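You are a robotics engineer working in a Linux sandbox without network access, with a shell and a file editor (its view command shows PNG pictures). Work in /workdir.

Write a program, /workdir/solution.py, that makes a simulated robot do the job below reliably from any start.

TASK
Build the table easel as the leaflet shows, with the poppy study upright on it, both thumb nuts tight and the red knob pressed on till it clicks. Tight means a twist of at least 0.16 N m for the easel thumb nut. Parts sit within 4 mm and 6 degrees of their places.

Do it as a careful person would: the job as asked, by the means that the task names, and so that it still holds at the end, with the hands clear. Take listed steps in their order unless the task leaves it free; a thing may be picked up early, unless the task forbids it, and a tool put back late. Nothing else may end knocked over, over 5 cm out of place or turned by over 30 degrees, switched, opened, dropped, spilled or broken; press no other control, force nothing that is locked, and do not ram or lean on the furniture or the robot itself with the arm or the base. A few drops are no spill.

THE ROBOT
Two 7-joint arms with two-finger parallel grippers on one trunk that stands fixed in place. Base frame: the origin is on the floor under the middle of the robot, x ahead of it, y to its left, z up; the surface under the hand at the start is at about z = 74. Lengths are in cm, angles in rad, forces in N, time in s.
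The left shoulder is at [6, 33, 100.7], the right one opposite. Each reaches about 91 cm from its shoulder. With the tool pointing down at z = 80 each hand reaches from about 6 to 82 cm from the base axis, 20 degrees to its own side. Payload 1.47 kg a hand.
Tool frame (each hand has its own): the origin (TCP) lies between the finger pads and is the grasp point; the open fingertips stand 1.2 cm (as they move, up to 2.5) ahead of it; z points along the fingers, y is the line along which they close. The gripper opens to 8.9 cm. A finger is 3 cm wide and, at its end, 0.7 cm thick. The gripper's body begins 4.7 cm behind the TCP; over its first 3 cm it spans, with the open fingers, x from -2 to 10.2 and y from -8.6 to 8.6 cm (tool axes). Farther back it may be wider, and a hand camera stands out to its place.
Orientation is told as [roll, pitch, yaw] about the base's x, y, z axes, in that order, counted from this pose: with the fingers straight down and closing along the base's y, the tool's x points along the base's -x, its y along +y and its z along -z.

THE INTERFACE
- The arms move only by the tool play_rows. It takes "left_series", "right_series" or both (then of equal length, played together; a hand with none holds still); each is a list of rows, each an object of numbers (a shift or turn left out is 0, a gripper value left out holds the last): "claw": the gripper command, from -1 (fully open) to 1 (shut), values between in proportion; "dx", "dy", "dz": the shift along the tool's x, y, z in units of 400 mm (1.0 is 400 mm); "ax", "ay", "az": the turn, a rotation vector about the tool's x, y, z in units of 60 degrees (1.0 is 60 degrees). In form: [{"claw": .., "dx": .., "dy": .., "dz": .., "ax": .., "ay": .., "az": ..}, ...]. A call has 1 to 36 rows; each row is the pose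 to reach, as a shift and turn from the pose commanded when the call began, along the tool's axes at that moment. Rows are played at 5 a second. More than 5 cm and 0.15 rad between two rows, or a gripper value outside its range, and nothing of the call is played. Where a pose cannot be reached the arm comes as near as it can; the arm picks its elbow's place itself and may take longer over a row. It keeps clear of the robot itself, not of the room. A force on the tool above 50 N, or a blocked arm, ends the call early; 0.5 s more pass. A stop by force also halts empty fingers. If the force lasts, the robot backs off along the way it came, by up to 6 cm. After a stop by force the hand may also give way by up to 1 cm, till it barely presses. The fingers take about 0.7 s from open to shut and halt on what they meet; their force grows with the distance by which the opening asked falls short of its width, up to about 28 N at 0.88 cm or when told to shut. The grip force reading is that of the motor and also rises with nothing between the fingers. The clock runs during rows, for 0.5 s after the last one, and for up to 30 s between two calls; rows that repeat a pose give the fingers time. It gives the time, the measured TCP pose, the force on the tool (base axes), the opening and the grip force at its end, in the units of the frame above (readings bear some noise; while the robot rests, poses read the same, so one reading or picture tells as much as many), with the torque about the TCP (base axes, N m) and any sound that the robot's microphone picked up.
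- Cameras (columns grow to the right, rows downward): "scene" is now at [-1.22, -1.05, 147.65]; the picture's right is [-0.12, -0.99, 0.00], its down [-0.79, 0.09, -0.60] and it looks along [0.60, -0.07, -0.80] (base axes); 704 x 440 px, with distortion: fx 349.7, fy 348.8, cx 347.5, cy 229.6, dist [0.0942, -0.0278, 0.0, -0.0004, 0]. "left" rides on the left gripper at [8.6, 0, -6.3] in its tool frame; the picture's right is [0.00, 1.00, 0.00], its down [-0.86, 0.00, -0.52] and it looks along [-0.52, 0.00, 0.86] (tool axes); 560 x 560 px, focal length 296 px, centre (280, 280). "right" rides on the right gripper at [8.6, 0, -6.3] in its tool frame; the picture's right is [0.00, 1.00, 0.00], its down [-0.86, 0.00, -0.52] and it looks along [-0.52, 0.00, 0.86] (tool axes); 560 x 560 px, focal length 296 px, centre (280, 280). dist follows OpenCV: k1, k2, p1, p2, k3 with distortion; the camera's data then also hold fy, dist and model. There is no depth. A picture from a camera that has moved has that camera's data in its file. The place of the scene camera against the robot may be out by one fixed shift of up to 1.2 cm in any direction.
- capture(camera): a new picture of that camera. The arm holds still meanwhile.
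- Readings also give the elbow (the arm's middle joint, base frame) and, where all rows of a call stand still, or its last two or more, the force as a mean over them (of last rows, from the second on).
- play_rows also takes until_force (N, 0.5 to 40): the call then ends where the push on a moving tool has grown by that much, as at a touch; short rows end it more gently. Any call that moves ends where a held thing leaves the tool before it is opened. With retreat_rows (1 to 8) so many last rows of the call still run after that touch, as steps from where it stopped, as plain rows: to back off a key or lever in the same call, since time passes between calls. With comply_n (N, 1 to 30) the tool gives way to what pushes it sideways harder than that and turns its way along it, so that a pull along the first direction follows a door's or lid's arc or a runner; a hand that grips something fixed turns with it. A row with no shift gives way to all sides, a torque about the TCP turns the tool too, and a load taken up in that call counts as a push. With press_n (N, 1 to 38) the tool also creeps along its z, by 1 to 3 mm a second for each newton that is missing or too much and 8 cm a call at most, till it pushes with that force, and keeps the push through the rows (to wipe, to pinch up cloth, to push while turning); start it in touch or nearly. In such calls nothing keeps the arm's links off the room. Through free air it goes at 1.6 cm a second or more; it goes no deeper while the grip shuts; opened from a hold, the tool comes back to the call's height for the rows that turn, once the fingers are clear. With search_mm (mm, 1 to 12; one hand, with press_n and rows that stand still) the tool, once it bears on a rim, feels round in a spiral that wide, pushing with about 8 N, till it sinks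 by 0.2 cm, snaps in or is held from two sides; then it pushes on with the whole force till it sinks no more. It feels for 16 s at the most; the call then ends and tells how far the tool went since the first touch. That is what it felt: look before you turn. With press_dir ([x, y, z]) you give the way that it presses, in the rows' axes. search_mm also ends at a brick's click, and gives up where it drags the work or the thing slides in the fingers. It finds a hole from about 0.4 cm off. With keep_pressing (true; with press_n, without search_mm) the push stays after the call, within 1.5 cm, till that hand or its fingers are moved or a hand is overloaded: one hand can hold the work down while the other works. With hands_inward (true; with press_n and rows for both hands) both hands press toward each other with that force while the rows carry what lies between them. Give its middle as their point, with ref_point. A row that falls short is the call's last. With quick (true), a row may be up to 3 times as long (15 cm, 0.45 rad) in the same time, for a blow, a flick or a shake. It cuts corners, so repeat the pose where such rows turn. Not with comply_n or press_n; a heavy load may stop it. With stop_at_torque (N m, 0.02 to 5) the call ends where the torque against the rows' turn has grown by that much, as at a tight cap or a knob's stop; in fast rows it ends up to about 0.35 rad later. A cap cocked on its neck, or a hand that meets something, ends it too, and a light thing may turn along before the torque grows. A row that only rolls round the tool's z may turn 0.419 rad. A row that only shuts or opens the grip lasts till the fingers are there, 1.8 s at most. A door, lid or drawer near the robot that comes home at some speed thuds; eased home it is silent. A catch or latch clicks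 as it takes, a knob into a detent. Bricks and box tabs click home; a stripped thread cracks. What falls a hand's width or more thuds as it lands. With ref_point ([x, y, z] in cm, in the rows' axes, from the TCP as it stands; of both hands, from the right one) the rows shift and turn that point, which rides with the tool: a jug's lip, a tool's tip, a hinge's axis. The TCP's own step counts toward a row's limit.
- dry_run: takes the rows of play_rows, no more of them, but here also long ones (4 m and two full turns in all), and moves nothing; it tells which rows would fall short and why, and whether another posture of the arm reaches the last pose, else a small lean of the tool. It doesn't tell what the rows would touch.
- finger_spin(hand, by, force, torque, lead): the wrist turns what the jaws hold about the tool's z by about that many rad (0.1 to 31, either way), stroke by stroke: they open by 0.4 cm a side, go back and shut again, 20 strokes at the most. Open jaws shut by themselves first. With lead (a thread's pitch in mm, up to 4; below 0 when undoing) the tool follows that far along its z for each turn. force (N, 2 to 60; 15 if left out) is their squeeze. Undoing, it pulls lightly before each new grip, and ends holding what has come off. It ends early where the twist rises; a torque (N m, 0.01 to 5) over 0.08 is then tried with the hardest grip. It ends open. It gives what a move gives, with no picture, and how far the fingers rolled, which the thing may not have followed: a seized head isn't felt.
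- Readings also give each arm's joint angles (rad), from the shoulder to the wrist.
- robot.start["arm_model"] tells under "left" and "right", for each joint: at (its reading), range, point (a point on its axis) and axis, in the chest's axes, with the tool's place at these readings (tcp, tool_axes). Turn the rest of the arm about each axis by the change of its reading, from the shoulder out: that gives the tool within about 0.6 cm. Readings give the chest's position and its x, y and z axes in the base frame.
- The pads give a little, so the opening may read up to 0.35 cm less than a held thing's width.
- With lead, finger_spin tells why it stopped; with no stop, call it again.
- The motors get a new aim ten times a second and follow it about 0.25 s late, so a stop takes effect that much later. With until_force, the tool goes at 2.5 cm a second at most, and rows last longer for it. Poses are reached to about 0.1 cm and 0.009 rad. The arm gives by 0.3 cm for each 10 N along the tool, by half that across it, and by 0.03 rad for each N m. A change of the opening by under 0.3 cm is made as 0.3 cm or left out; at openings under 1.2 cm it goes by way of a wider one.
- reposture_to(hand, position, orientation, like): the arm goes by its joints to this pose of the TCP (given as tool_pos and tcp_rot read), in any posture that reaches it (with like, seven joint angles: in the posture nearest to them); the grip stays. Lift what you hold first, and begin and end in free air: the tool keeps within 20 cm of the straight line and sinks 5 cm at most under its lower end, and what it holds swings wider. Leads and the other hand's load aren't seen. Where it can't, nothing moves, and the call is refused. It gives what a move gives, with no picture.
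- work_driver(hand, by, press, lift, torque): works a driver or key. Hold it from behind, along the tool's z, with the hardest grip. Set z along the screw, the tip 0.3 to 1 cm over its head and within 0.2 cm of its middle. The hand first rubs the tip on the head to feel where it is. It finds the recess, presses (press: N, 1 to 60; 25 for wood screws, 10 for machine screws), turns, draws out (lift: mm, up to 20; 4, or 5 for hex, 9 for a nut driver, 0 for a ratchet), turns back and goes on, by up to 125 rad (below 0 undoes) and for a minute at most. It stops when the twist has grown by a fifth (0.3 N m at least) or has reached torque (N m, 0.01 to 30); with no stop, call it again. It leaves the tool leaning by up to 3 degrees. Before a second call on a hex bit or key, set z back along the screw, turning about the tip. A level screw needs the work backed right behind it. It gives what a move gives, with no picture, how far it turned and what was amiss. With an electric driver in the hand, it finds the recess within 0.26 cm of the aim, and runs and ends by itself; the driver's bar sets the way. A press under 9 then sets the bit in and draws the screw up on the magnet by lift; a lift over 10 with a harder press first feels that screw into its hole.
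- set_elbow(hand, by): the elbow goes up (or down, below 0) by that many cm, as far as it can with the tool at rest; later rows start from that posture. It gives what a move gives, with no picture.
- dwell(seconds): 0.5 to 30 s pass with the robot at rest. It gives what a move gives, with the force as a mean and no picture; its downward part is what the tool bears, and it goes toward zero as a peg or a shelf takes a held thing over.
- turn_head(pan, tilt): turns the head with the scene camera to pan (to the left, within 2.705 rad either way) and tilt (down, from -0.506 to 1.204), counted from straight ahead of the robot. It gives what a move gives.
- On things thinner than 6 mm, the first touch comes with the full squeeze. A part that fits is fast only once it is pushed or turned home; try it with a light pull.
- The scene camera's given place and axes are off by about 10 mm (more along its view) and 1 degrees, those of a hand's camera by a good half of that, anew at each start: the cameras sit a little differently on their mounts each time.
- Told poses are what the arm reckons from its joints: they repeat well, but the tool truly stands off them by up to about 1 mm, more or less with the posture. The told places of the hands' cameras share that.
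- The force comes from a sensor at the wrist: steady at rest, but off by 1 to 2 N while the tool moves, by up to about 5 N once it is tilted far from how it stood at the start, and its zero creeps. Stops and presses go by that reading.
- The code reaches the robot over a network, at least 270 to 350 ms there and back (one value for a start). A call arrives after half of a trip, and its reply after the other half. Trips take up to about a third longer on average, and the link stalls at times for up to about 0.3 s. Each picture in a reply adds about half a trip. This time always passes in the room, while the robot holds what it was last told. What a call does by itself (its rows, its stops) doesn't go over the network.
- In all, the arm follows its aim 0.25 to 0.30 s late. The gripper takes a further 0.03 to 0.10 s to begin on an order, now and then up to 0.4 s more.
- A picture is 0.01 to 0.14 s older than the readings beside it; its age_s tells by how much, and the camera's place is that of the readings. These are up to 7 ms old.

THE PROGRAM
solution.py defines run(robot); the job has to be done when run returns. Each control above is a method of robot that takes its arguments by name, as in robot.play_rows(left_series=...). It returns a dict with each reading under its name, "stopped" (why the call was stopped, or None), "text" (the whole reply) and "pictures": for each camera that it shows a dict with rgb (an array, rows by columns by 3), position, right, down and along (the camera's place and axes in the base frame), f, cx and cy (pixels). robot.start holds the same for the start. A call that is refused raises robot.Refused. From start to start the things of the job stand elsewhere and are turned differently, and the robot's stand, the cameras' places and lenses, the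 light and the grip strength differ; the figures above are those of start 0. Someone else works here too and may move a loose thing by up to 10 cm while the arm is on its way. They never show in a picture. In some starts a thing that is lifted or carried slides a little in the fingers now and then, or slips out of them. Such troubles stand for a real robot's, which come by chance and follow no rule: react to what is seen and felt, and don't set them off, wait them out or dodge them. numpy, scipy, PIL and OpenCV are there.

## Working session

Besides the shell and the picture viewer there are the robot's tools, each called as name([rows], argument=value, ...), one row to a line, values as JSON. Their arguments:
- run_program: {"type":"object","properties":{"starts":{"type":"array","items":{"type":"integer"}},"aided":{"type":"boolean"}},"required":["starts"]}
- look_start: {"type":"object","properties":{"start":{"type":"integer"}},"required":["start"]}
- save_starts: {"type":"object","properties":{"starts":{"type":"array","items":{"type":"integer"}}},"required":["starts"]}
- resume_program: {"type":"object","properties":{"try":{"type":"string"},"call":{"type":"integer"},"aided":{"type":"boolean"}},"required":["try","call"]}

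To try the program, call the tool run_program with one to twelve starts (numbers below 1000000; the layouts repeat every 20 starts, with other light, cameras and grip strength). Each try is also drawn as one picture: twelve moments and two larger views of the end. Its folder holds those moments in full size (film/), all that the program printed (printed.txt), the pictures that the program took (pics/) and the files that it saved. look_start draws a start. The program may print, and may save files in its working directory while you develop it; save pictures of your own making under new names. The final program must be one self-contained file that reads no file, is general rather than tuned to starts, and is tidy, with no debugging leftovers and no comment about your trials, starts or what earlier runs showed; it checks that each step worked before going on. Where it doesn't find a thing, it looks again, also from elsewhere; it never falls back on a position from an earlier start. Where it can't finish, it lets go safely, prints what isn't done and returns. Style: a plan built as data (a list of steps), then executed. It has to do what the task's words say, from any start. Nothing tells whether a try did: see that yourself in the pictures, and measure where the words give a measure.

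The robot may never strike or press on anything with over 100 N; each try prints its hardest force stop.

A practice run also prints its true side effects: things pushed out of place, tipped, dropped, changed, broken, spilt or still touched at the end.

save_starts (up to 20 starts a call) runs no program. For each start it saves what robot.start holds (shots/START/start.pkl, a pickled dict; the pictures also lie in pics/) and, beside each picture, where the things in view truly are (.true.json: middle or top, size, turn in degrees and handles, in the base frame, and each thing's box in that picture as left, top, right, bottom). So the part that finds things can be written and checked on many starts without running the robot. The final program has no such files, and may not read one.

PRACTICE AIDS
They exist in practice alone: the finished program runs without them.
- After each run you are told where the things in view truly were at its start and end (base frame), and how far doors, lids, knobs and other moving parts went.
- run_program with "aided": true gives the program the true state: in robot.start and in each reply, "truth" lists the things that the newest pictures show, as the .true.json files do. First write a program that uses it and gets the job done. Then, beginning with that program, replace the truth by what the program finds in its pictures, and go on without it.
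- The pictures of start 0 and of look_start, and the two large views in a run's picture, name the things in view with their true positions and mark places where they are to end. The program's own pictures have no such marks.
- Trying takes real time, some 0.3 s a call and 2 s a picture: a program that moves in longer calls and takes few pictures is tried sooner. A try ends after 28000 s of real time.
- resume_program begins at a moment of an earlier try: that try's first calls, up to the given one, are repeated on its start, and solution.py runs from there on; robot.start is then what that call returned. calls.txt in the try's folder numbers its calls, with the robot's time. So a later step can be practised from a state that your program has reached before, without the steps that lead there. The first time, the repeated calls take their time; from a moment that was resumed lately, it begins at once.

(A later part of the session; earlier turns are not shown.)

```bash
cd /workdir; cat src/g_scene.py
```

```text
# ---------------------------------------------------------------------------- the scene

class Chart:
    """Pictures laid onto level planes over the table: rows along x, columns along y. It counts the
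    pictures that see each cell and those that show a colour there. The known boxes hide cells;
    of them, those that are alike may show that colour themselves."""
    CELL, ORIGIN, SIZE = 0.3, np.array([12.0, -78.0]), (340, 430)

    def __init__(self, views, colour, heights, known, alike=None):
        total = np.zeros((len(heights), *self.SIZE, 2), np.float32)
        rows, columns = np.indices(self.SIZE, np.float32, sparse=True)
        for view in views:
            clear = view.clear_of(view.robot + known)
            shown = view.shows(colour) * (clear if alike is None else view.clear_of(view.robot + alike))
            layers = np.float32(np.dstack([shown, clear | shown]))
            lens = np.array([[view.f, 0, view.centre[0]], [0, view.f, view.centre[1]], [0, 0, 1]])
            for level, height in zip(total, heights):
                warp = lens @ inv(view.T)[:3] @ [[0, self.CELL, self.ORIGIN[0]],
                                                 [self.CELL, 0, self.ORIGIN[1]],
                                                 [0, 0, TABLE + height], [0, 0, 1]]
                ahead = warp[2, 0] * columns + warp[2, 2] > -warp[2, 1] * rows
                cv2.accumulate(cv2.warpPerspective(layers, warp, self.SIZE[::-1],
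                                                   flags=cv2.INTER_LINEAR | cv2.WARP_INVERSE_MAP),
                               level, np.uint8(ahead))
        self.hits, self.sights = total[..., 0], total[..., 1]
        self.seen = self.sights[0] > 0.5
        self.share = self.hits[0] / (self.sights[0] + 0.2)

    @classmethod
    def cells(cls, points):
        return np.int32(np.round((np.asarray(points)[..., :2] - cls.ORIGIN) / cls.CELL))

    @classmethod
    def stamp(cls, boxes, reach):
        """The boxes' footprint, in a square of cells about the origin."""
        mask = np.zeros((2 * reach + 1,) * 2, np.uint8)
        for corners in boxes.corners():
            points = np.int32(np.round((corners[:, 1::-1] / cls.CELL + reach) * 8))
            cv2.fillConvexPoly(mask, cv2.convexHull(points), 1, shift=3)
        return mask

    def matches(self, boxes, turn_of_symmetry, allowed, count):
        """The likeliest poses of a footprint that has this colour inside and another round it."""
        radius = np.linalg.norm(boxes.corners()[..., :2], axis=2).max()
        yaws = np.arange(0, turn_of_symmetry, max(min(0.9 / radius, 0.26), 0.08))
        scores, stamps = [], [self.stamp(boxes.at(turn(Z, yaw)), int(radius / self.CELL) + 6)
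                              for yaw in yaws]
        for inside in stamps:
            rim = (cv2.dilate(inside, np.ones((9, 9))) - cv2.dilate(inside, np.ones((3, 3))))
            scores.append(cv2.filter2D(self.share, -1, np.float32(inside / inside.sum()
                                                                  - rim / rim.sum())))
        best, which = np.max(scores, 0) * allowed, np.argmax(scores, 0)
        found = []
        while len(found) < count and best.max() > max([0.2] + [0.6 * f[1] for f in found]):
            cell = np.unravel_index(best.argmax(), best.shape)
            x, y = self.ORIGIN + self.CELL * np.array(cell)
            found.append((shift(x, y, TABLE) @ turn(Z, yaws[which[cell]]), best[cell]))
            taken = np.argwhere(ndimage.binary_dilation(stamps[which[cell]], iterations=4))
            taken = np.clip(taken + cell - len(stamps[0]) // 2, 0, np.array(self.SIZE) - 1)
            best[tuple(taken.T)] = 0
        return found


class Cloud:
    """The room over the table, rated for holding an unknown thing of some colour."""
    HEIGHTS = np.arange(0.3, 27, 0.6)
    SCALE = np.array([Chart.CELL, Chart.CELL, 0.6])
    ORIGIN = np.r_[Chart.ORIGIN, TABLE - 0.3]

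    def __init__(self, views, colour, known, alike, allowed):
        chart = Chart(views, colour, self.HEIGHTS, known, alike)
        share = np.moveaxis(chart.hits / (chart.sights + 0.7), 0, 2) ** 2 * allowed[..., None]
        self.share = np.pad(share, ((0, 0), (0, 0), (1, 0)), constant_values=-1)
        self.random = np.random.default_rng(2)

    def likeness(self, points, axes, middles):
        """How well the inner half of the points lies in the colour and the outer half beside it."""
        cells = np.rint((points @ axes.transpose(0, 2, 1) + middles[:, None] - self.ORIGIN) / self.SCALE)
        cells = np.clip(np.int32(cells), 0, np.array(self.share.shape) - 1)
        inner, outer = np.split(self.share[tuple(np.moveaxis(cells, 2, 0))], 2, 1)
        return inner.mean(1) - np.maximum(outer, 0).mean(1) - 0.004 * (middles[:, 2] - TABLE)

    def matches(self, kind, count):
        """The likeliest distinct poses of a kind of thing, each with its likeness."""
        random, body, n = self.random, kind.shape.body, 1200
        points = kind.middle + (kind.half + 1.3) * random.uniform(-1, 1, (6000, 3))
        outside = (abs((points[:, None, None] - body.middle[:, None]) @ body.axes)[:, :, 0]
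                   - body.half).max(2).min(1)
        inner, outer = points[outside < 0][:70], points[(outside > 0.5) & (outside < 1.3)]
        points = np.vstack([inner, outer[:len(inner)]]) - kind.middle
        cells = np.argwhere(self.share > max(0.4 * self.share.max(), 0.1))
        if not len(cells):
            return []
        weight = self.share[tuple(cells.T)] ** 3 * np.exp(-cells[:, 2] / 20.0)
        middles = self.ORIGIN + self.SCALE * random.choice(cells, n, p=weight / weight.sum())
        axes = Rotation.from_quat(random.normal(size=(n, 4))).as_matrix()
        score = self.likeness(points, axes, middles)
        for k, size in enumerate(np.geomspace(1.5, 0.12, 70)):
            turns = Rotation.from_rotvec(random.normal(size=middles.shape) * size * 1.5 * kind.swing)
            tried = axes @ turns.as_matrix(), middles + random.normal(size=middles.shape) * size / 2
            new = self.likeness(points, *tried)
            better = new > score
            axes[better], middles[better], score[better] = tried[0][better], tried[1][better], new[better]
            order = np.argsort(-score)[:n if k < 30 else 300]
            axes, middles, score = axes[order], middles[order], score[order]
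        found = []
        for R, middle, likeness in zip(axes, middles, score):
            T = pose(middle, R) @ pose(-kind.middle)
            if (len(found) < count and likeness > 0.6 * score[0]
                    and not any(kind.like(T, other, 1.2, 0.5) for other, _ in found)):
                found.append((T, np.sqrt(max(likeness, 0))))
        return found


class Thing:
    """One thing. Its guess is the pose of a pivot on its carrier (a hand, the base or, with
    None, the room), and the offset leads from that pivot to the thing's own frame."""
    LIFT = 8 * Z

    def __init__(self, kind):
        self.kind, self.shape = kind, kind.shape
        self.carrier, self.guess, self.offset = None, None, SAME
        self.level = True         # whether it is known to lie level
        self.exit = self.LIFT     # the way by which it comes free
        self.seat = None
        self.makeshifts = []
        self.misses = collections.Counter()    # failed tries at it, by arm and grip or by reason

    @property
    def chain(self):
        return (self.carrier.chain if self.carrier else []) + [self.guess, self.offset]

    @property
    def local(self):
        return self.guess.T @ self.offset

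    @property
    def T(self):
        return resolve(self.chain)[0]

    def set(self, local, carrier=None, pivot=None, level=True):
        """Without a pivot it gets one under its middle if it lies level, else one at its middle."""
        if pivot is None and level:
            boxes = self.shape.body.at(local)
            pivot = shift(*boxes.middle[0, :2], (boxes.middle - boxes.extent())[:, 2].min())
        elif pivot is None:
            pivot = local @ pose(self.kind.middle)
        self.carrier, self.guess, self.offset = carrier, Guess(pivot), inv(pivot) @ local
        self.level, self.exit = level, self.LIFT
        if not carrier:
            self.makeshifts = self.kind.makeshifts(local)

    def doubt(self, wide=1.0):
        """Opens the guess to a new fit, as far as the thing can have moved where it is."""
        if isinstance(self.carrier, Arm):
            self.guess.doubt((0.1 * wide, 0.07, 0.08 * wide), (0.012, 0.021 * wide - 0.009, 0.012), 0)
        elif self.carrier:
            self.guess.doubt((0.05 * wide, 0.05 * wide, 0.08 * wide), 0.022, 0.8)
        elif self.level:
            self.guess.doubt((0.15 * wide, 0.15 * wide, 0.04),
                             (0.003, 0.003, 0.4 * wide * min(self.kind.swing.min(), 0.2)),
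                             (1, 1, 0, 0, 0, 1))
        else:
            self.guess.doubt(0.08 * wide, 0.2 * wide * self.kind.swing)


@dataclass(order=True)
class Find:
    """A pose in which a thing may lie, and what speaks for it. The best has the most merit."""
    merit: float
    score: float = field(compare=False)
    share: float = field(compare=False)
    T: np.ndarray = field(default=None, compare=False)
    likeness: float = field(default=0.0, compare=False)
    level: bool = field(default=False, compare=False)


class Scene:
    """What is known about the table and the things on it."""
    STOCK = ("base", "leaflet", "stand", "study", "tray", "pin", "pin", "washer", "washer", "ledge",
             "rail", "upright", "upright", "mast", "clamp", "brace", "brace", "pot", "beaker",
             "knob", "nut", "nut")
    SURE = 0.72    # the share of a thing's edges that leaves no doubt about it

    def __init__(self):
        self.things = [Thing(KINDS[name]) for name in self.STOCK]
        self.base = self.things[0]
        self.top = np.ones(Chart.SIZE, bool)
        self.bare = np.zeros(Chart.SIZE, bool)
        self.odds = np.ones(Chart.SIZE)    # how well a part may lie in each cell
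        self.near_edge = 15.0

    def room(self):
        """The table, the wall behind it, the clutter on its far left and the side wall."""
        edge = self.near_edge
        return Boxes.of(((edge - 1, -78, 60), (120, 130, TABLE)),
                        ((edge + 70, -99, 60), (130, 130, 200)),
                        ((edge + 35, 50, 60), (120, 130, 102)), ((-50, -140, 60), (130, -90, 200)))

    def loose(self):
        """The parts that are not yet built in."""
        return [t for t in self.known() if t.kind.grips and t is not self.base and not t.carrier]

    def movable(self):
        """The loose parts that need no holder to stand in."""
        return [t for t in self.loose() if not self.slots(t.kind)]

    def slots(self, kind):
        """The poses in which holders take a kind of part."""
        return [holder.T @ offset for holder in self.known()
                for name, offset in HOLDERS.get(holder.kind.name, []) if name == kind.name]

    def free_slots(self, thing):
        taken = [t.T[:3, 3] for t in self.known([thing]) if t.kind is thing.kind]
        return [T for T in self.slots(thing.kind)
                if all(np.linalg.norm(T[:3, 3] - place) > 1.5 for place in taken)]

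    def riders(self):
        return [t for t in self.things if t.carrier is self.base]

    def every(self, name):
        return [t for t in self.things if t.kind.name == name]

    def known(self, without=()):
        """The things whose place is known, but for some and what rides on those."""
        return [t for t in self.things if t.guess and not {t, t.carrier or t} & set(without)]

    def boxes(self, without=(), which="hull"):
        return Boxes.join(getattr(t.shape, which).at(t.T) for t in self.known(without))

    def sightings(self, thing, views):
        cores = Boxes.join(t.shape.core.at(t.T) for t in self.known() if t is not thing)
        return [Sighting(view, thing.shape, thing.chain, view.robot + cores) for view in views]

    def measure(self, views, things, earlier=(), adjust=True):
        """Fits the things to the views and to earlier sightings of them, and gives the new
        sightings of each. A thing that they do not bear out is sought within wider bounds.
        Between several views the hands' poses are adjusted as well."""
        drifts = list({view.drift: None for view in views + [s.view for s in earlier]})
        drifts = drifts * (adjust and len(drifts) > 1)
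        guesses, bounds, results = [t.guess for t in things] + drifts, np.ones(len(things)), []
        before = [g.T for g in guesses]
        wanted = self.SURE + 0.12 * np.array([isinstance(t.carrier, Arm) or len(views) == 1
                                              for t in things])
        counts = np.array([sum(map(len, self.sightings(thing, views))) for thing in things])
        for _ in range(3):
            for guess, T in zip(guesses, before):
                guess.T = T
            for thing, wide in zip(things, bounds):
                thing.doubt(wide)
            for drift in drifts:
                drift.doubt(*DRIFT, 0)
            seen = [self.sightings(thing, views) for thing in things]
            rough = [(v.drift, 4 * v.drift.cov) for v in views if v.drift in drifts]
            rough += [(thing.guess, thing.guess.cov) for thing in things[::-1]]
            fit(sum(seen, list(earlier)), guesses, rough)
            LOG("measured", [(t.kind.name, [len(x) for x in s], round(support(s), 2)) for t, s in zip(things, seen)], bounds.max(), SHOW(views, sum(seen, [])))
            shares = np.array([support(s, 0.85 * count) for s, count in zip(seen, counts)])
            shares = np.where(counts < 15, wanted, shares)
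            merit = shares.sum() - 0.06 * np.log(bounds).sum()
            results.append((merit, seen, [g.T for g in guesses]))
            if (shares >= wanted).all():
                break
            bounds = bounds * np.where(shares < wanted, 3, 1)
        _, seen, poses = max(results, key=lambda result: result[0])
        for guess, T in zip(guesses, poses):
            guess.T = T
        return seen

    def confirms(self, views, thing, least=0.55):
        """Measures one thing; if the views do not bear it out, its guess stays as it was."""
        before = thing.guess.T
        seen = self.measure(views, [thing], adjust=False)[0]
        distance, angle = gap(before, thing.guess.T)
        jump = distance + angle * thing.kind.half.max()
        if (jump < (4 if thing is self.base else 2)
                and support(seen) > max(least, 0.68 * (jump > 0.7), 0.85 * (jump > 2))):
            return True
        thing.guess.T = before
        return False

    def chart_table(self, views):
        """Finds the table top and the room on it that nothing unknown takes up."""
        chart = Chart(views, "table", [0], self.boxes().grown(0.5))
        bare = chart.share > 0.35
        rows = np.flatnonzero(bare.sum(1) > 0.5 * chart.seen.sum(1) + 20)
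        self.near_edge = Chart.ORIGIN[0] + Chart.CELL * rows[0]
        depth = slice(rows[0], rows[0] + int(70 / Chart.CELL))
        columns = np.flatnonzero(bare[depth].sum(0) > 0.4 * chart.seen[depth].sum(0) + 10)
        self.top = np.zeros(Chart.SIZE, bool)
        self.top[depth, columns[0]:columns[-1] + 1] = True
        self.bare = self.top & ndimage.binary_closing(bare | ~chart.seen, iterations=2)
        self.rate_cells()

    def rate_cells(self):
        """Once all parts are found, whatever else lies on the table is no likely place for one."""
        strange = ndimage.binary_dilation(self.top & ~self.bare, iterations=3)
        self.odds = self.top * np.where(strange & all(t.guess for t in self.things), 0.35, 1)

    def footprints(self, thing, rest, views):
        """Rough level poses of a thing, each with its likeness, among no other known things."""
        kind = thing.kind
        if kind.name == "leaflet":
            x, y = np.indices(Chart.SIZE) * Chart.CELL + Chart.ORIGIN[:, None, None]
            behind = (abs(x - self.base.T[0, 3] - 16) < 12) & (abs(y - self.base.T[1, 3]) < 20)
            askew = turn(Z, -PI / 2 - 0.3)
            foot = Boxes.of(((-21, 0, 0), (21, 3, 1))).at(askew)
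            return [(T @ askew @ inv(rest), 1.0) for T, _ in
                    Chart(views, kind.colour, [0], Boxes()).matches(foot, 0.61, behind, 1)]
        boxes = kind.shape.body.at(rest)
        height = (boxes.middle + boxes.extent())[:, 2].max()
        chart = Chart(views, kind.colour, [0.6 * height], self.boxes([thing]).grown(0.3))
        if kind.stands_round(rest):
            return chart.matches(boxes, 0.01, self.odds, 3)
        spins = 2 if boxes.extent()[:, :2].max() > 2.4 else 8
        return [(T @ turn(Z, 2 * PI * k / spins), likeness)
                for T, likeness in chart.matches(boxes, PI, self.odds, 3) for k in range(spins)]

    def lying(self, thing, views, rests, wide=1.0):
        """Guesses for a thing that lies on the table: (guess, offset, likeness, whether level)."""
        for rest in rests:
            size = thing.shape.body.at(rest).extent().max(0)[:2]
            for T, likeness in self.footprints(thing, rest, views):
                yield (Guess(T, (*wide * (0.4 + 0.03 * size), 0.02),
                             (0.002, 0.002, min(wide * 0.5 / size.max(), 0.2))), rest, likeness, True)

    def slotted(self, thing):
        """The same for a thing that is in a holder."""
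        for T in self.free_slots(thing):
            yield Guess(T, (0.4, 0.4, 0.05), 0.03), SAME, 0.4, True

    def tumbled(self, thing, views):
        """The same for a thing that may lie anyhow, also on other things."""
        kind = thing.kind
        alike = Boxes.join(t.shape.hull.at(t.T) for t in self.known([thing])
                           if t.kind.colour in (kind.colour, "white"))
        cloud = Cloud(views, kind.colour, self.boxes([thing]).grown(0.3), alike.grown(0.3), self.odds)
        for T, likeness in cloud.matches(kind, 20):
            place, rest, tip = kind.settled(T)
            for turned in [T] + [place @ rest] * int(0.08 < tip < 0.6):
                middle = pose(moved(T, kind.middle), turned[:3, :3])
                yield Guess(middle, 0.4, kind.swing), pose(-kind.middle), likeness, False

    def oddness(self, thing, T):
        """How much speaks against a thing's lying in a pose: it is sunk into the table or a wall,
        borne by nothing, or tilted with nothing to lean on."""
        body, room, others = thing.shape.body.at(T), self.room(), self.boxes([thing])
        if body.touch(room, -0.7) or not body.touch(room[:1] + others, 0.8):
            return 0.6
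        steady = body.touch(others, 0.4) or thing.kind.settled(T)[2] < 0.12
        return 0.05 if steady else 0.2

    def find(self, thing, views, anyhow=False, least=0.0):
        """Looks for a thing in its holder and all over the table, lying as usual or anyhow. It is
        taken as found if enough speaks for it, and at least the given share of its edges. Of poses
        that do about as well, the usual one wins, or the one that explains more edges."""
        kind, cores, found = thing.kind, self.boxes([thing], "core"), [Find(0, 0, 0)]
        group = [(kind.shape, SAME)] + [(KINDS[name].shape, offset)
                                        for name, offset in HOLDERS.get(kind.name, [])]
        riding = Boxes.join(t.shape.core.at(t.local) for t in self.things if t.carrier is thing)

        def rate(guess, offset, likeness, level):
            blockers = cores + riding.at(guess.T @ offset)
            seen = [Sighting(view, shape, [guess, offset @ place], view.robot + blockers)
                    for view in views for shape, place in group]
            spread = guess.cov / 4
            fit(seen, [guess], [(guess, guess.cov)] + [(guess, spread)] * (not level))
            T, edges = guess.T @ offset, sum(s.support() for s in seen)
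            share = support(seen, 45 * anyhow)
            score = share + 0.6 * likeness + 0.4 * (marked(seen) - 0.5)
            score -= 0 if level else self.oddness(thing, T)
            LOG("     ", kind.name, guess.T[:3, 3], T[2, :3], level, likeness, support(seen), marked(seen), sum(map(len, seen)), score)
            merit = score + 0.2 * np.log1p(edges) + 0.08 * kind.lies_as_usual(T)
            return Find(merit, score, share, T, likeness, level)

        rests = kind.rests if anyhow else kind.rests[:1]
        sources = [itertools.chain(self.slotted(thing), self.lying(thing, views, rests)),
                   self.lying(thing, views, rests[:1], 2.5)]
        for source in sources + [self.tumbled(thing, views)] * (anyhow and thing is not self.base):
            found += itertools.starmap(rate, source)
            best = max(found)
            if best.score > 0.95 and best.share > self.SURE + 0.08 * anyhow:
                break
        if best.score > 0.8 and not best.level:
            place, rest, _ = kind.settled(best.T)
            lying = Guess(place, (0.2, 0.2, 0.02), (0.002, 0.002, 0.05))
            best = max(best, rate(lying, rest, best.likeness, True))
        if best.score > 0.8 and best.level:
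            middle = pose(moved(best.T, kind.middle))
            turned = Guess(middle @ turn(Z, PI), (0.1, 0.1, 0.02), (0.002, 0.002, 0.01))
            best = max(best, rate(turned, inv(middle) @ best.T, best.likeness, True))
        if best.score < 0.95 or best.share < least:
            return False
        thing.set(best.T, level=best.level)
        return True

    def calibrate(self, views):
        """Finds the base and, from its several views, how the cameras sit on the hands."""
        mounts = list({view.mount: None for view in views})
        start, best = [(m.T, m.cov) for m in mounts], (0.75, None, None)
        wide = Guess(cm=0.9, rad=(0.012, 0.012, 0.04)).cov
        for T, _ in self.footprints(self.base, SAME, views)[:2]:
            for mount, (M, cov) in zip(mounts, start):
                mount.T, mount.home, mount.cov = M, M, cov
            self.base.guess = Guess(T, (1, 1, 0.02), (0.001, 0.001, 0.06))
            seen = [s for s in self.sightings(self.base, views) if len(s) > 40]
            slack = [Guess(cm=0.06, rad=0.002) for _ in seen]
            for s, guess in zip(seen, slack):
                s.chain = s.chain + [guess]
            fit(seen, [self.base.guess] + mounts + slack, [(guess, wide) for guess in slack])
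            LOG("base", support(seen), [round(support([s]), 2) for s in seen])
            best = max(best, (support(seen), self.base.guess, [m.T for m in mounts]),
                       key=lambda entry: entry[0])
        _, self.base.guess, fitted = best
        for k, mount in enumerate(mounts):
            mount.T, mount.cov = (fitted[k], start[k][1] / 9) if fitted else start[k]
            mount.home = mount.T
        return fitted is not None

    def refine(self, views):
        """Adjusts the cameras and the larger wooden things to each other."""
        things = [t for t in self.known() if t.kind.colour in ("beech", "walnut") and t.level]
        for thing in things:
            thing.guess.doubt((0.2, 0.2, 0.01), (0.001, 0.001, 0.02))
        links = {link: None for view in views for link in (view.drift, view.mount)}
        fit([s for t in things for s in self.sightings(t, views)],
            [t.guess for t in things] + list(links), reaches=(2.5, 1.8))

    def take_stock(self, views, anyhow):
        """Looks for every thing whose place is not known."""
        for thing in self.things:
            if not thing.guess and self.find(thing, views, anyhow):
                for name, offset in HOLDERS.get(thing.kind.name, []):
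                    for rider in [t for t in self.every(name) if not t.guess][:1]:
                        rider.set(thing.T @ offset)

    def review(self, views, without):
        """Checks the things on the table against the views, and finds those that have moved."""
        for thing in self.known(without):
            if (not thing.carrier and thing.kind.name != "leaflet"
                    and in_view(self.sightings(thing, views)) and not self.confirms(views, thing)):
                LOG("review:", thing.kind.name, "is doubtful")
                self.find(thing, views, bool(thing.kind.grips), self.SURE)
```

```bash
cd /workdir; cat src/j_build.py | head -330
```

```text
# ---------------------------------------------------------------------------- the plan

@dataclass(eq=False)
class Step:
    """One step of the leaflet.

    seat: the part's pose on the base. approach: where it comes from, in the base's axes.
    gates: the holes or posts that it meets on the way, each as a list of (point on the part,
    name of an earlier step, point on that step's part). finish: the Builder method that brings it
    home through the last gate. way: its direction of travel, in its own axes. beyond: how far past
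    its seat it is pushed to make sure that it bears; below 0 it is let go that much short of it.
    peek: a place beside the first gate from which the part hides nothing. otherwise: another way
    to the same end.
    """
    name: str
    kind: str
    seat: np.ndarray = None
    approach: tuple = ()
    gates: tuple = ()
    finish: str = "push_home"
    way: tuple = (0, 0, -1)
    beyond: float = 0.4
    peek: tuple = ()
    otherwise: "Step" = None


FOOT = 0.8           # height of the feet of everything that stands in the base
THREAD_PITCH = 1.0   # mm
NUT_TORQUE = 0.22    # N m, with a margin over the 0.16 that counts as tight
NUT_TRAVEL = 28      # rad; a nut that stops sooner than that is not yet down
HOPELESS = 50        # the cost of a step that no hand can do
O = (0, 0, 0)
SIDES = (("right", 7.5), ("left", -7.5))


def pin_step(side, x, face, otherwise=None):
    """A pin that goes into an upright from the front (face -1) or from the back (face 1)."""
    return Step(f"{side} pin", "pin", shift(x, 2, FOOT + 5.6) @ HALF_TURN[face > 0],
                (0, 6.4 * face, 0), [[((0, 2.6, 0), f"{side} upright", (0, 0.8 * face, 5.63))]],
                way=(0, 1, 0), beyond=0, otherwise=otherwise)


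PLAN = [
    Step("base", "base"),
    *(Step(f"{side} upright", "upright", shift(x, 2, FOOT), (0, 0, 5.2),
           [[(O, "base", (x, 2, 2.8))]]) for side, x in SIDES),
    *(Step(f"{side} brace", "brace", shift(x, 4.825, FOOT), (0, 1.8, 5),
           [[((0, 0.225, 0), "base", (x, 5.05, 2.8))]]) for side, x in SIDES),
    *(pin_step(side, x, -1, pin_step(side, x, 1)) for side, x in SIDES),
    Step("ledge", "ledge", shift(0, 1.05, FOOT + 6), (0, 0, 16),
         [[((x, 0.95, 0), f"{side} upright", (0, 0, 17.3)) for side, x in SIDES]],
         beyond=-1.5, peek=(0, -3.5, 3.6)),
    Step("mast", "mast", shift(0, 2, FOOT), (0, 0, 10.7),
         [[(O, "ledge", (0, 0.95, 1.4))], [(O, "base", (0, 2, 2.8))]]),
    Step("cross rail", "rail", shift(0, 2, FOOT + 17.3), (0, 0, 9.3),
         [[(O, "mast", (0, 0, 23.6))],
          [((x, 0, 0), f"{side} upright", (0, 0, 19.7)) for side, x in SIDES]], peek=(0, -3, 2)),
    *(Step(f"{side} washer", "washer", shift(x, 2, FOOT + 18.5), (0, 0, 4),
           [[(O, f"{side} upright", (0, 0, 19.7))]], beyond=-0.45) for side, x in SIDES),
    *(Step(f"{side} thumb nut", "nut", shift(x, 2, FOOT + 18.8), (0, 0, 4),
           [[(O, f"{side} upright", (0, 0, 19.7))]], "screw_down") for side, x in SIDES),
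    Step("poppy study", "study", shift(0, -0.62, FOOT + 7.42) @ turn(X, -0.08), (0, -2, 4),
         [[(O, "ledge", (0, -1.65, 2.2))]]),
    Step("top clamp", "clamp", shift(0, 1.5, FOOT + 20.5), (0, 0, 6.2),
         [[((0, 0.5, 0.6), "mast", (0, 0, 23.6))]]),
    Step("red knob", "knob", shift(0, 2, FOOT + 23.6), (0, 0, 3.6),
         [[(O, "mast", (0, 0, 24.4))]], "click_on"),
    Step("water pot", "pot", shift(-7, -5, FOOT), (0, -1, 5), [[(O, "base", (-7, -5, 2.8))]]),
    Step("brush beaker", "beaker", shift(7, -5, FOOT), (0, -1, 5), [[(O, "base", (7, -5, 2.8))]]),
]


# ---------------------------------------------------------------------------- building

class Thrust:
    """A held part on its way through a gate. Depths count from the gate's mouth."""
    STANDOFF = -0.45
    INSIDE = 0.35

    def __init__(self, arm, at_gate, way):
        self.arm, self.at_gate, self.way = arm, at_gate, way

    def depth(self, tool=None):
        return ((self.arm.tool if tool is None else tool) - self.at_gate)[:3, 3] @ self.way

    def past(self, depth):
        return self.depth() > depth or self.arm.clicked

    def at(self, depth, line):
        """The tool's pose at a depth, on the line through another pose."""
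        return pose((depth - self.depth(line)) * self.way) @ line

    def push(self, depth, force, step=0.1, line=None):
        """Goes on to a depth, on its own line or another, unless the push grows by force."""
        line = self.arm.aim if line is None else line
        self.arm.move(self.at(self.depth(), line), self.at(depth, line), step=step, until_force=force)
        LOG("pushed", round(self.depth(), 2), "of", round(depth, 2))
        return self.depth()

    def probe(self, depth, enough, force, radii, line, step=0.1):
        """Backs off and pushes again, on lines round the given one, till it gets deep enough."""
        side = unit(np.cross(self.way, (1, 2, 3)))
        for radius in radii:
            for angle in np.linspace(0, 2 * PI, int(45 * radius) + 1, endpoint=False):
                if self.past(enough):
                    return
                self.arm.move(self.at(self.depth() - 0.3, self.arm.aim))
                self.push(depth, force, step, pose(radius * moved(turn(self.way, angle), side)) @ line)

    def enter(self, rubbing):
        """Gets the part in. If the rim stops it, it rubs or hops round till it finds the hole."""
        if 0.1 < self.push(0.6, 3, line=self.at_gate) < 0.5:
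            self.push(0.7, 4)
        if not rubbing:
            self.probe(0.6, self.INSIDE, 3, (0.12, 0.24), self.at_gate)
        elif not self.past(self.INSIDE):
            self.arm.press(self.way, 8, search_mm=3)
            LOG("felt", self.arm.tool[:3, 3] - self.at_gate[:3, 3])
        return self.past(self.INSIDE)

    def slide(self, depth, enough, force, step=0.1):
        """Pushes on to a depth. A part that binds too soon is pushed harder if the table backs
        that, and then eased this way and that."""
        if not self.past(depth - 0.05):
            self.push(depth, force, step)
        if not self.past(enough):
            self.push(depth, force * (1 + abs(self.way[2])), step)
        self.probe(depth, enough, force, [0.08], self.arm.aim, step)
        return self.past(enough - 0.3)


class Builder(Handler):
    """Carries out the steps of the plan."""
    WORK_ROOM = Boxes.of(((-16, -20, 0), (16, 14, 9)))

    def __init__(self, robot):
        super().__init__(robot, Scene())
        self.built = {}
        self.site = None
        self.scene.base.seat = SAME

    # ---- the base is turned side-on to the robot, so that one hand has each of its faces

    def base_tracks(self, goals):
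        """Ways for the base to the goals, as rows of (x, y, yaw), each with a cost."""
        T = self.scene.base.T
        start, share = np.r_[T[:2, 3], yaw_of(T)], np.linspace(0, 1, 9)[1:, None]
        for goal in goals:
            for dx, dy, turned in [(None, None, 0.5), (0, 5, 0), (0, -5, 0)] + list(
                    itertools.product((-8, -4), (-4, 0, 4), (0, 0.3))):
                via = (start + goal) / 2 if dx is None else start + (dx, dy, turned * (goal - start)[2])
                length = np.linalg.norm((via - start)[:2]) + np.linalg.norm((goal - via)[:2])
                yield (0.05 * length + 0.3 * (dx is not None),
                       np.vstack([start + share * (via - start), via + share * (goal - via)]))

    def best_tracks(self, goals):
        """For each goal the way that disturbs the fewest parts and no fixture, and its cost."""
        scene, base = self.scene, self.scene.base
        costs, tracks = map(np.array, zip(*self.base_tracks(goals)))
        swept = base.shape.hull.at(flat(*tracks.reshape(-1, 3).T))
        for thing in scene.known([base] + scene.riders()):
            boxes = thing.shape.body.at(thing.T)
            now = base.shape.hull.at(base.T).clearance(boxes)[0]
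            gaps = swept.clearance(boxes, 2).reshape(len(tracks), -1)
            costs += (gaps.min(1) < min(1.0, now - 0.2)) * (3 if thing in scene.movable() else 100)
        overhang = scene.near_edge - (swept.middle - swept.extent())[:, 0].reshape(len(tracks), -1)
        costs += 100 * (overhang[:, -1] > -0.5)
        best = costs.reshape(len(goals), -1).argmin(1) + np.arange(len(goals)) * len(costs) // len(goals)
        return tracks[best], costs[best]

    def stages(self, base):
        """The steps that remain, each with what is then in the way if the base has this pose:
        the fixtures and the easel so far."""
        scene, easel = self.scene, self.scene.base.shape.hull.at(base)
        gone = scene.movable() + [scene.base]
        for step in PLAN[1:]:
            gone = gone + scene.every(step.kind)
            if step.name not in self.built:
                yield step, scene.boxes(gone) + easel
            easel += KINDS[step.kind].shape.hull.at(base @ step.seat)

    def rehearse(self, site):
        """How awkward the remaining steps would be with the base at a site, or a little beyond."""
        base = shift(1.2) @ flat(*site)
        costs = [self.easiest(step, base, boxes)[0] for step, boxes in self.stages(base)]
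        LOG("rehearsed", site, round(sum(costs), 1), np.round(costs, 1))
        return sum(costs)

    def make_room(self):
        """Moves the parts that would be much harder to take up once the easel stands beside them."""
        stages = [(step.kind, boxes) for step, boxes in self.stages(self.scene.base.T)]
        for thing in self.scene.movable():
            kind, parts = thing.kind, thing.T @ np.array(thing.kind.turns)
            if thing.shape.hull.at(thing.T).touch(self.work_room):
                now, then = (min((s.cost for s in self.stances(self.wishes(kind), parts, thing.exit, boxes)),
                                 default=HOPELESS) for boxes in (stages[0][1], dict(stages)[kind.name]))
                if then > now + 2.5:
                    LOG("making room", kind.name, now, then)
                    self.shift_thing(thing, self.work_room)

    def choose_site(self):
        """A place for the base at which the hands can do every step."""
        sites = np.array(list(itertools.product(np.arange(44, 60, 2.5), np.arange(-16, 9, 3.0),
                                                (-0.3, -0.15, 0, 0.15, 0.3))))
        costs = self.best_tracks(sites)[1]
        promise, tried = costs + (((sites - (51, -6, 0)) / (6, 7, 0.25)) ** 2).sum(1), []
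        while promise.min() < 100 and len(tried) < (4 if min(tried, default=[99])[0] < HOPELESS else 14):
            k = promise.argmin()
            tried.append((costs[k] + self.rehearse(sites[k]), k))
            promise += 4 * np.exp(-(((sites - sites[k]) / (3, 3.5, 0.18)) ** 2).sum(1))
        if not tried:
            raise Trouble("there is no room to turn the base")
        return sites[min(tried)[1]]

    def drag(self, track):
        """Drags the base along as much of the track as one grip allows."""
        base, options = self.scene.base, []
        obstacles = self.scene.room() + self.scene.boxes([base] + self.scene.riders())
        for stance in self.picks(base, self.wishes(base.kind)):
            linkage, tools = stance.arm.linkage, track @ stance.grip.T
            hand = hand_boxes(stance.grip.width + 2 * stance.grip.play)
            gaps = hand.gaps(tools, obstacles)
            q, count = linkage.follow(stance.q[None], stance.T[None])[0], 0
            for tool, room in zip(tools, gaps):
                q, reached = linkage.follow(q, tool[None], 5)
                if (not reached[0] or room < 0.4 or linkage.strain(q)[0][0] > 2
                        or linkage.links(q).touch(obstacles, 1.5)):
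                    break
                count += 1
            options.append((stance.cost - 5 * count / len(track), count, stance))
        _, count, stance = min([o for o in options if o[1]] or [(0, 0, None)], key=lambda o: o[0])
        if not count:
            raise Trouble("no hand can get at the base")
        arm = stance.arm
        swept = hand_boxes(WIDE_OPEN).at(track[:count] @ stance.grip.T)
        if self.other(arm).boxes().touch(swept.grown(12)):
            self.retire(self.other(arm), swept.grown(6))
        if self.grasp(base, stance):
            LOG("drag", count, "of", len(track))
            try:
                lifted = [pose(0.12 * Z) @ T @ inv(base.local) for T in track[:count]]
                arm.play(arm.path(pose(0.12 * Z) @ arm.aim, *lifted, step=1.8)
                         + [pose(-0.12 * Z) @ lifted[-1]])
            finally:
                T = arm.tool @ inv(stance.grip.T)
                base.set(flat(*T[:2, 3], yaw_of(T)))
                self.let_go(arm)
            arm.move(pose(base.LIFT / 2) @ arm.aim)
            self.spread(arm)
            if not self.scene.confirms(self.look(arm), base):
                self.relocate(base, base.T[:3, 3])

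    def base_serves(self, step):
        """Whether the base is at its site, or near enough to it for a step."""
        scene, off = self.scene, np.array(gap(self.scene.base.T, flat(*self.site)))
        return (off < (1.2, 0.08)).all() or (
            (off < (3, 0.2)).all() and step.seat is not None
            and self.easiest(step, scene.base.T, scene.boxes(scene.loose()))[0] < HOPELESS)

    def place_base(self, step):
        """Brings the base to its site, or back there if it has strayed."""
        base = self.scene.base
        if self.site is None:
            self.site = self.choose_site()
            self.work_room = self.WORK_ROOM.at(flat(*self.site))
        for _ in range(7):
            if self.base_serves(step):
                return
            for arm in self.arms:
                self.empty_hand(arm)
            tracks, costs = self.best_tracks([self.site])
            LOG("base track", costs[0], tracks[0][[7, 15]])
            if costs[0] > 100:
                self.site = None
                raise Trouble("the base's way is blocked")
            self.clear(base.shape.hull.grown(0.75).at(flat(*tracks[0].T)))
            self.drag(flat(*tracks[0].T))
        raise Trouble("the base could not be turned")

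    # ---- fetching a part

    def seatings(self, step, wishes, base, things):
        """Stances for putting a part in its place. An arm that reaches round to the other arm's
        side of the easel leaves that little room to watch from."""
        seat = base @ step.seat @ pose(min(step.beyond, 0) * np.array(step.way))
        found = self.stances(wishes, [seat @ T for T in KINDS[step.kind].turns],
                             base[:3, :3] @ step.approach, things)
        for s in found:
            wrist = moved(s.T, -22 * Z) - seat[:3, 3]
            s.cost += 0.15 * max(-wrist[1] * np.sign(s.arm.linkage.shoulder[1]), 0)
        return sorted(found, key=lambda stance: stance.cost)

    def easiest(self, step, base, things):
        """How awkward a step is, and the way of doing it that is least so. What comes from a
        holder has to go in as it is taken."""
        kind, options = KINDS[step.kind], []
        wishes = self.wishes(kind, SPARE)
        if self.scene.slots(kind):
            wishes = {(s.arm, s.grip) for thing in self.scene.loose() if thing.kind is kind
                      for s in self.picks(thing, wishes)} or wishes
        for way in filter(None, (step, step.otherwise)):
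            found = self.seatings(way, wishes, base, things)
            options.append((found[0].cost + (way is not step) if found else HOPELESS, way))
        return min(options, key=lambda option: option[0])

    def fetch(self, step):
        """Gets the step's part into a hand so that it can be put in place; gives that stance."""
        scene, kind = self.scene, KINDS[step.kind]
        fitting = self.wishes(kind, SPARE)

        def seatings(wishes, without):
            return self.seatings(step, wishes, scene.base.T, scene.boxes(without))

        for _ in range(12):
            arm = next((arm for arm in self.arms if arm.load), None)
            if arm and arm.load.kind is not kind:
                self.empty_hand(arm)
                continue
            if arm and arm.grip.cost < SPARE:
                held = self.held(arm)
                as_meant = (gap(held.T, arm.grip.T) < np.array([0.45, 0.1])).all()
                for grip in [held] + [arm.grip] * bool(as_meant):
                    for stance in seatings([(arm, grip)], [arm.load]):
                        return stance
            things = [arm.load] if arm else [t for t in scene.loose() if t.kind is kind]
            ranks = [(t.misses["hemmed in"], t.level) for t in things]    # a tumbled one goes first
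            things = [t for t, rank in zip(things, ranks) if rank == min(ranks)]
            finals = {(s.arm, s.grip): s.cost for s in seatings(fitting, things[:1])[::-1]}
            if not finals:
                blocked = seatings(fitting, scene.movable() + things)
```

```bash
cd /workdir; cat src/j_build.py | tail -n +331
```

```text
                if not blocked:
                    self.site = None
                    raise Trouble("no hand reaches the place")
                if arm:
                    self.empty_hand(arm)
                self.clear(blocked[0].sweep().grown(1.2))
            elif arm:
                LOG("regrip", kind.name)
                self.regrip(arm, finals)
            else:
                options = [(s.cost + finals[s.arm, s.grip], thing, s)
                           for thing in things for s in self.picks(thing, finals)]
                if options:
                    self.take(*min(options, key=lambda option: option[0])[1:])
                else:
                    LOG("relay", kind.name)
                    self.take_up(things[0], finals)
        raise Trouble(f"no {kind.name} could be taken up in a way that serves")

    # ---- lining it up by sight

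    def gate_pose(self, step, gate):
        """The pose in which the part just meets a gate: square to the base, or to two posts."""
        hosts = [self.built[name].T for _, name, _ in gate]
        own = np.array([point for point, _, _ in gate], float)
        theirs = np.array([moved(T, point) for T, (_, _, point) in zip(hosts, gate)])
        axes = (self.scene.base.T @ step.seat)[:3, :3]
        if len(gate) > 1:
            up = unit(np.mean(hosts, 0)[:3, 2])
            back = unit(np.cross(up, theirs[0] - theirs[1]))
            axes = np.column_stack([np.cross(back, up), back, up])
        return pose(theirs.mean(0) - axes @ own.mean(0), axes)

    def hosts(self, gate):
        return list({self.built[name]: None for name in [n for _, n, _ in gate] + ["base"]})

    def blindness(self, tools, subjects, points, way):
        """How far, in cm, cameras on hands at these poses leave the part's place against its
        hosts in doubt, across its way. Subjects are (shape, pose), the part first."""
        fixed = Boxes.join(shape.core.at(T) for shape, T in subjects) + self.scene.boxes(
            [arm.load for arm in self.arms if arm.load], "core")
        hands = Boxes.join(hand_boxes(opening).at(tool)[:-3] for tool, opening in tools)
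        total = np.tile(np.eye(3) / 0.3 ** 2, (len(points), 1, 1))
        for tool, _ in tools:
            camera = tool @ CAMERA
            eye, known = camera[:3, 3], np.tile(np.eye(3), (2, len(points), 1, 1))
            for k, (shape, T) in enumerate(subjects):
                edge, tangents = shape.outline(moved(inv(T), eye), 0.03)
                edge, tangents = moved(T, edge), tangents @ T[:3, :3].T
                local = moved(inv(camera), edge)
                keep = (abs(local[:, :2]).max(1) < 0.85 * local[:, 2]) & ~(fixed + hands).hide(edge, eye)
                pull = unit(np.cross(tangents, edge - eye)) * 500 / np.linalg.norm(local, axis=1)[:, None]
                near = keep / (1 + (np.linalg.norm(edge - points[:, None], axis=2) / 3.5) ** 2)
                known[min(k, 1)] += np.einsum("pn,ni,nj->pij", near, pull, pull)
            depth = 0.012 * (points - eye)
            total += np.linalg.inv(np.linalg.inv(known).sum(0) + depth[:, None] * depth[..., None])
        across = np.eye(3) - 0.9 * np.outer(way, way)
        return np.sqrt(np.einsum("ij,pji->p", across, np.linalg.inv(total)).max())

    def watch(self, step, gate, stance):
        """Brings the free hand's camera to where it best sees the part meet the gate."""
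        arm, watcher = stance.arm, self.other(stance.arm)
        meeting = self.gate_pose(step, gate)
        way = meeting[:3, :3] @ step.way
        part = pose(Thrust.STANDOFF * way) @ meeting
        holder = part @ arm.load.kind.turns[stance.tag] @ inv(arm.load.local)
        points = moved(meeting, [point for point, _, _ in gate])
        subjects = [(arm.load.shape, part)] + [(host.shape, host.T) for host in self.hosts(gate)]
        taken = stance.sweep() + arm.boxes() + arm.load.shape.hull.at(part)
        spread = np.ptp(points, axis=0).max()

        def flaw(tool):
            return 40 * self.blindness([(holder, arm.opening), (tool, WIDE_OPEN)], subjects, points, way)

        if not self.take_viewpoint(watcher, points.mean(0), taken, flaw,
                                   reach=(14 + spread / 4, 24 + spread / 4)):
            self.retire(watcher, taken)

    def sight(self, step, gate, stance, earlier=()):
        """Measures the part against a gate. Gives the thrust that takes it through, how far it is
        off that line in cm and rad, and the sightings of the gate's hosts."""
        arm, own = stance.arm, [point for point, _, _ in gate]
        seen = self.check_load(arm, *self.hosts(gate), earlier=earlier)
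        meeting = self.gate_pose(step, gate)
        part = arm.load.T @ inv(arm.load.kind.turns[stance.tag])
        thrust = Thrust(arm, meeting @ inv(part) @ arm.tool, meeting[:3, :3] @ step.way)
        aside = np.linalg.norm(np.cross(moved(inv(meeting) @ part, own) - own, step.way), axis=1)
        LOG("line up", (moved(inv(meeting) @ part, own) - own).round(3).tolist(), to_twist(inv(meeting) @ part)[3:])
        return thrust, np.array([aside.max(), gap(meeting, part)[1]]), seen

    def line_up(self, step, gate, stance):
        """Brings the part to just before a gate and gives its thrust through that."""
        arm, earlier = stance.arm, []
        if step.peek and gate is step.gates[0]:
            part = arm.load.T @ inv(arm.load.kind.turns[stance.tag])
            goal = self.gate_pose(step, gate) @ pose(step.peek) @ inv(part) @ arm.tool
            arm.move(pose(max(goal[2, 3] - arm.aim[2, 3], 0) * Z) @ arm.aim, goal, step=2)
        for attempt in range(7):
            thrust, off, seen = self.sight(step, gate, stance, earlier)
            earlier = earlier or seen
            if ((off < np.array((0.11, 0.025)) * (1 + 0.19 * attempt)).all()
                    and abs(thrust.depth() - thrust.STANDOFF) < 0.3):
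                return thrust
            if thrust.depth() > thrust.STANDOFF + 0.2:
                thrust.push(thrust.STANDOFF, 8, 0.5)
            thrust.push(thrust.STANDOFF, 6, 0.5, thrust.at_gate)
        raise Trouble(f"the {step.kind} cannot be lined up")

    # ---- bringing it home by feel

    def enter(self, step, gate, stance):
        """Gets the part into a gate and gives its thrust. Rubbing suits the firm base; the other
        parts stand loose and would be dragged along by it. A level push that misses the hole only
        shoves the easel along, so it is checked by sight."""
        for attempt in range(3):
            self.watch(step, gate, stance)
            thrust = self.line_up(step, gate, stance)
            inside = thrust.enter(step.way[2] != 0 and (gate[0][1] == "base") != (attempt == 1))
            if inside and not step.way[2]:
                thrust.push(1.0, 4)
                thrust = self.sight(step, gate, stance)[0]
                inside = thrust.past(0.55)
            if inside:
                return thrust
            thrust.push(thrust.STANDOFF, 10, 0.3)
        raise Trouble(f"the {step.kind} does not go in")

    def push_home(self, step, stance):
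        """Slides the part through its last gate to its seat."""
        point, name, host_point = step.gates[-1][0]
        travel = moved(step.seat, point) - moved(self.built[name].seat, host_point)
        home = travel @ step.seat[:3, :3] @ step.way + min(step.beyond, 0)
        thrust = self.enter(step, step.gates[-1], stance)
        if not ((home < thrust.depth() + 0.9 or thrust.slide(home - 0.5, home - 0.7, 5, 0.35))
                and thrust.slide(home + max(step.beyond, 0), home - 0.25, 4)):
            raise Trouble(f"the {step.kind} is stuck on its way")
        LOG("left", home - thrust.depth())

    def screw_down(self, step, stance):
        """Sets the nut on its stud and turns it till it is tight."""
        arm, nut = stance.arm, stance.arm.load
        self.watch(step, step.gates[-1], stance)
        thrust = self.line_up(step, step.gates[-1], stance)
        if thrust.push(0.8, 3, line=thrust.at_gate) > 0.68:
            raise Trouble("the nut does not meet its stud")
        swept = arm.hand().at([arm.tool @ turn(Z, k * PI / 8) for k in range(16)])
        if self.other(arm).boxes().touch(swept, 3):
            self.retire(self.other(arm), swept)
        turned = 0
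        for _ in range(5):
            arm.command("finger_spin", hand=arm.side, by=31, lead=THREAD_PITCH, torque=NUT_TORQUE)
            arm.aim, reason = arm.tool, arm.reply["stopped"] or ""
            turned += arm.reply.get("fingers rolled") or 0
            LOG("SPIN", arm.tool[:3, 3], arm.reply.get("fingers rolled"), arm.reply.get("strokes"), arm.reply.get("heard"))
            if "torque asked for" in reason and turned > NUT_TRAVEL:
                return
            if "nothing" in reason:
                break
        nut.set(step.seat, self.scene.base, step.seat)
        self.let_go(arm)
        if self.examine(step, nut):
            raise Impasse("the nut does not get tight")
        raise Trouble("the nut did not catch on its thread")

    def click_on(self, step, stance):
        """Presses the knob on, harder each time, till it is heard to click."""
        thrust = self.enter(step, step.gates[-1], stance)
        for force in (20, 30):
            if not stance.arm.clicked:
                thrust.push(2.2, force, 0.15)
                LOG("CLICK", stance.arm.tool[:3, 3], stance.arm.force, stance.arm.reply.get("heard"))
        if not stance.arm.clicked:
            raise Trouble("the knob does not click")

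    def put_in(self, step):
        """Fetches the step's part, puts it in its place and lets go; gives the part."""
        if step.otherwise:
            step = self.easiest(step, self.scene.base.T, self.scene.boxes(self.scene.loose()))[1]
        stance = self.fetch(step)
        arm, thing = stance.arm, stance.arm.load
        LOG("seating", arm.side, round(stance.cost, 2), step.approach)
        self.travel(arm, stance.hover, stance.q, stance.sweep())
        arm.engaged = True
        try:
            for gate in step.gates[:-1]:
                self.enter(step, gate, stance).slide(1.2, 0.9, 4)
            getattr(self, step.finish)(step, stance)
        except Trouble as trouble:
            LOG("TROUBLE in put_in", trouble)
            if not arm.load:
                raise
            way = (self.scene.base.T @ step.seat)[:3, :3] @ step.way
            Thrust(arm, stance.hover, way).push(0, 15, 0.5)
            if self.still_holds(arm):
                raise
            finished = step.finish == "push_home"
        else:
            finished = True
        thing.set(step.seat, self.scene.base, step.seat)
        self.let_go(arm)
        self.spread(arm)
        if not self.examine(step, thing, finished):
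            raise Trouble(f"the {step.kind} is not in its place")
        thing.seat, self.built[step.name] = step.seat, thing

    # ---- checking, and starting afresh

    def still_holds(self, arm):
        arm.play([arm.aim] * 3, 0)
        return arm.holds()

    def inspect(self, arm, thing):
        """A picture of a built-in part from a good place, if the arm can get to one."""
        base, middle = self.scene.base, moved(thing.T, thing.kind.middle)
        subjects = [(thing.shape, thing.T), (base.shape, base.T)]

        def flaw(tool):
            sight = unit((tool @ CAMERA)[:3, 3] - middle) @ thing.T[:3, :3]
            facing = max([sight @ normal for _, _, normal in thing.shape.marks], default=1)
            return (40 * self.blindness([(tool, WIDE_OPEN)], subjects, middle[None], 0 * Z)
                    + 10 * (facing < 0.4))

        there = self.take_viewpoint(arm, middle, self.other(arm).boxes(), flaw)
        return self.look(arm) if there else []

    def check_base(self):
        """Finds the base anew unless both cameras' pictures agree with it; gives pictures."""
        base, views = self.scene.base, self.look(*self.arms)
        if not in_view(self.scene.sightings(base, views)) or self.scene.confirms(views, base):
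            return views
        self.relocate(base, base.T[:3, 3])
        return self.look(*self.arms)

    def examine(self, step, thing, finished=True):
        """Tells whether a part that was let go at its seat sits there. If not, it counts as loose:
        where it was seen or, if it was not seen, in an unknown place."""
        scene, views, helpers = self.scene, self.check_base(), list(self.arms)
        while True:
            seen = scene.measure(views, [thing, scene.base])[0]
            share, home = support(seen), thing.kind.like(thing.local, step.seat, 0.3, 0.12)
            LOG("seated", step.name, to_twist(inv(step.seat) @ thing.local), "share", share, marked(seen), home)
            if share > 0.75 and home or not helpers:
                break
            thing.guess.T = thing.guess.nominal
            views += self.inspect(helpers.pop(), thing)
        if share < 0.52:
            thing.guess, thing.carrier = None, None
            return False
        if share < 0.65:
            thing.guess.T, home = thing.guess.nominal, True
        if not (home and finished):
            way = (scene.base.T @ step.seat)[:3, :3] @ step.way
            thing.set(thing.T, level=False)
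            thing.exit = way * min(scene.base.T[:3, :3] @ step.approach @ way, -6)
        return home and finished

    def recover(self, thorough):
        """Backs both hands off and finds out where things are after a mishap."""
        scene, near = self.scene, self.scene.base.T[:3, 3]
        for arm in self.arms:
            if arm.load and not self.still_holds(arm):
                near = arm.load.T[:3, 3]
                arm.load.guess, arm.load.carrier, arm.load = None, None, None
            arm.engaged = False
            self.withdraw(arm, 1.5)
            self.spread(arm)
        self.check_base()
        for thing in scene.things:
            if not thing.guess:
                self.relocate(thing, near)
        if thorough:
            scene.review(self.survey(), [])

    def do(self, step):
        """Carries out a step, starting it afresh after a mishap."""
        reasons = []
        while len(reasons) < 6:
            try:
                if reasons:
                    self.recover(thorough=reasons[-1] in reasons[:-1] or "astray" in reasons[-1])
                self.place_base(step)
                if step.seat is None:
                    self.make_room()
                    self.built[step.name] = self.scene.base
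                else:
                    self.put_in(step)
                return
            except Trouble as trouble:
                LOG("TROUBLE", trouble)
                reasons.append(str(trouble))
        raise Impasse(reasons[-1])

    def stand_down(self):
        """Sets down what the hands still hold and takes them clear of the work."""
        for action, arm in itertools.product((self.empty_hand, self.retire), self.arms):
            arm.engaged = False
            with contextlib.suppress(Trouble):
                action(arm)


def run(robot):
    builder = Builder(robot)
    try:
        builder.take_stock()
        for step in PLAN:
            builder.do(step)
    except (Trouble, Impasse) as reason:
        print(f"Stopped: {reason}.")
    builder.stand_down()
    undone = [step.name for step in PLAN if step.name not in builder.built]
    print(f"Not done: {', '.join(undone)}." if undone else "The easel is built.")
```

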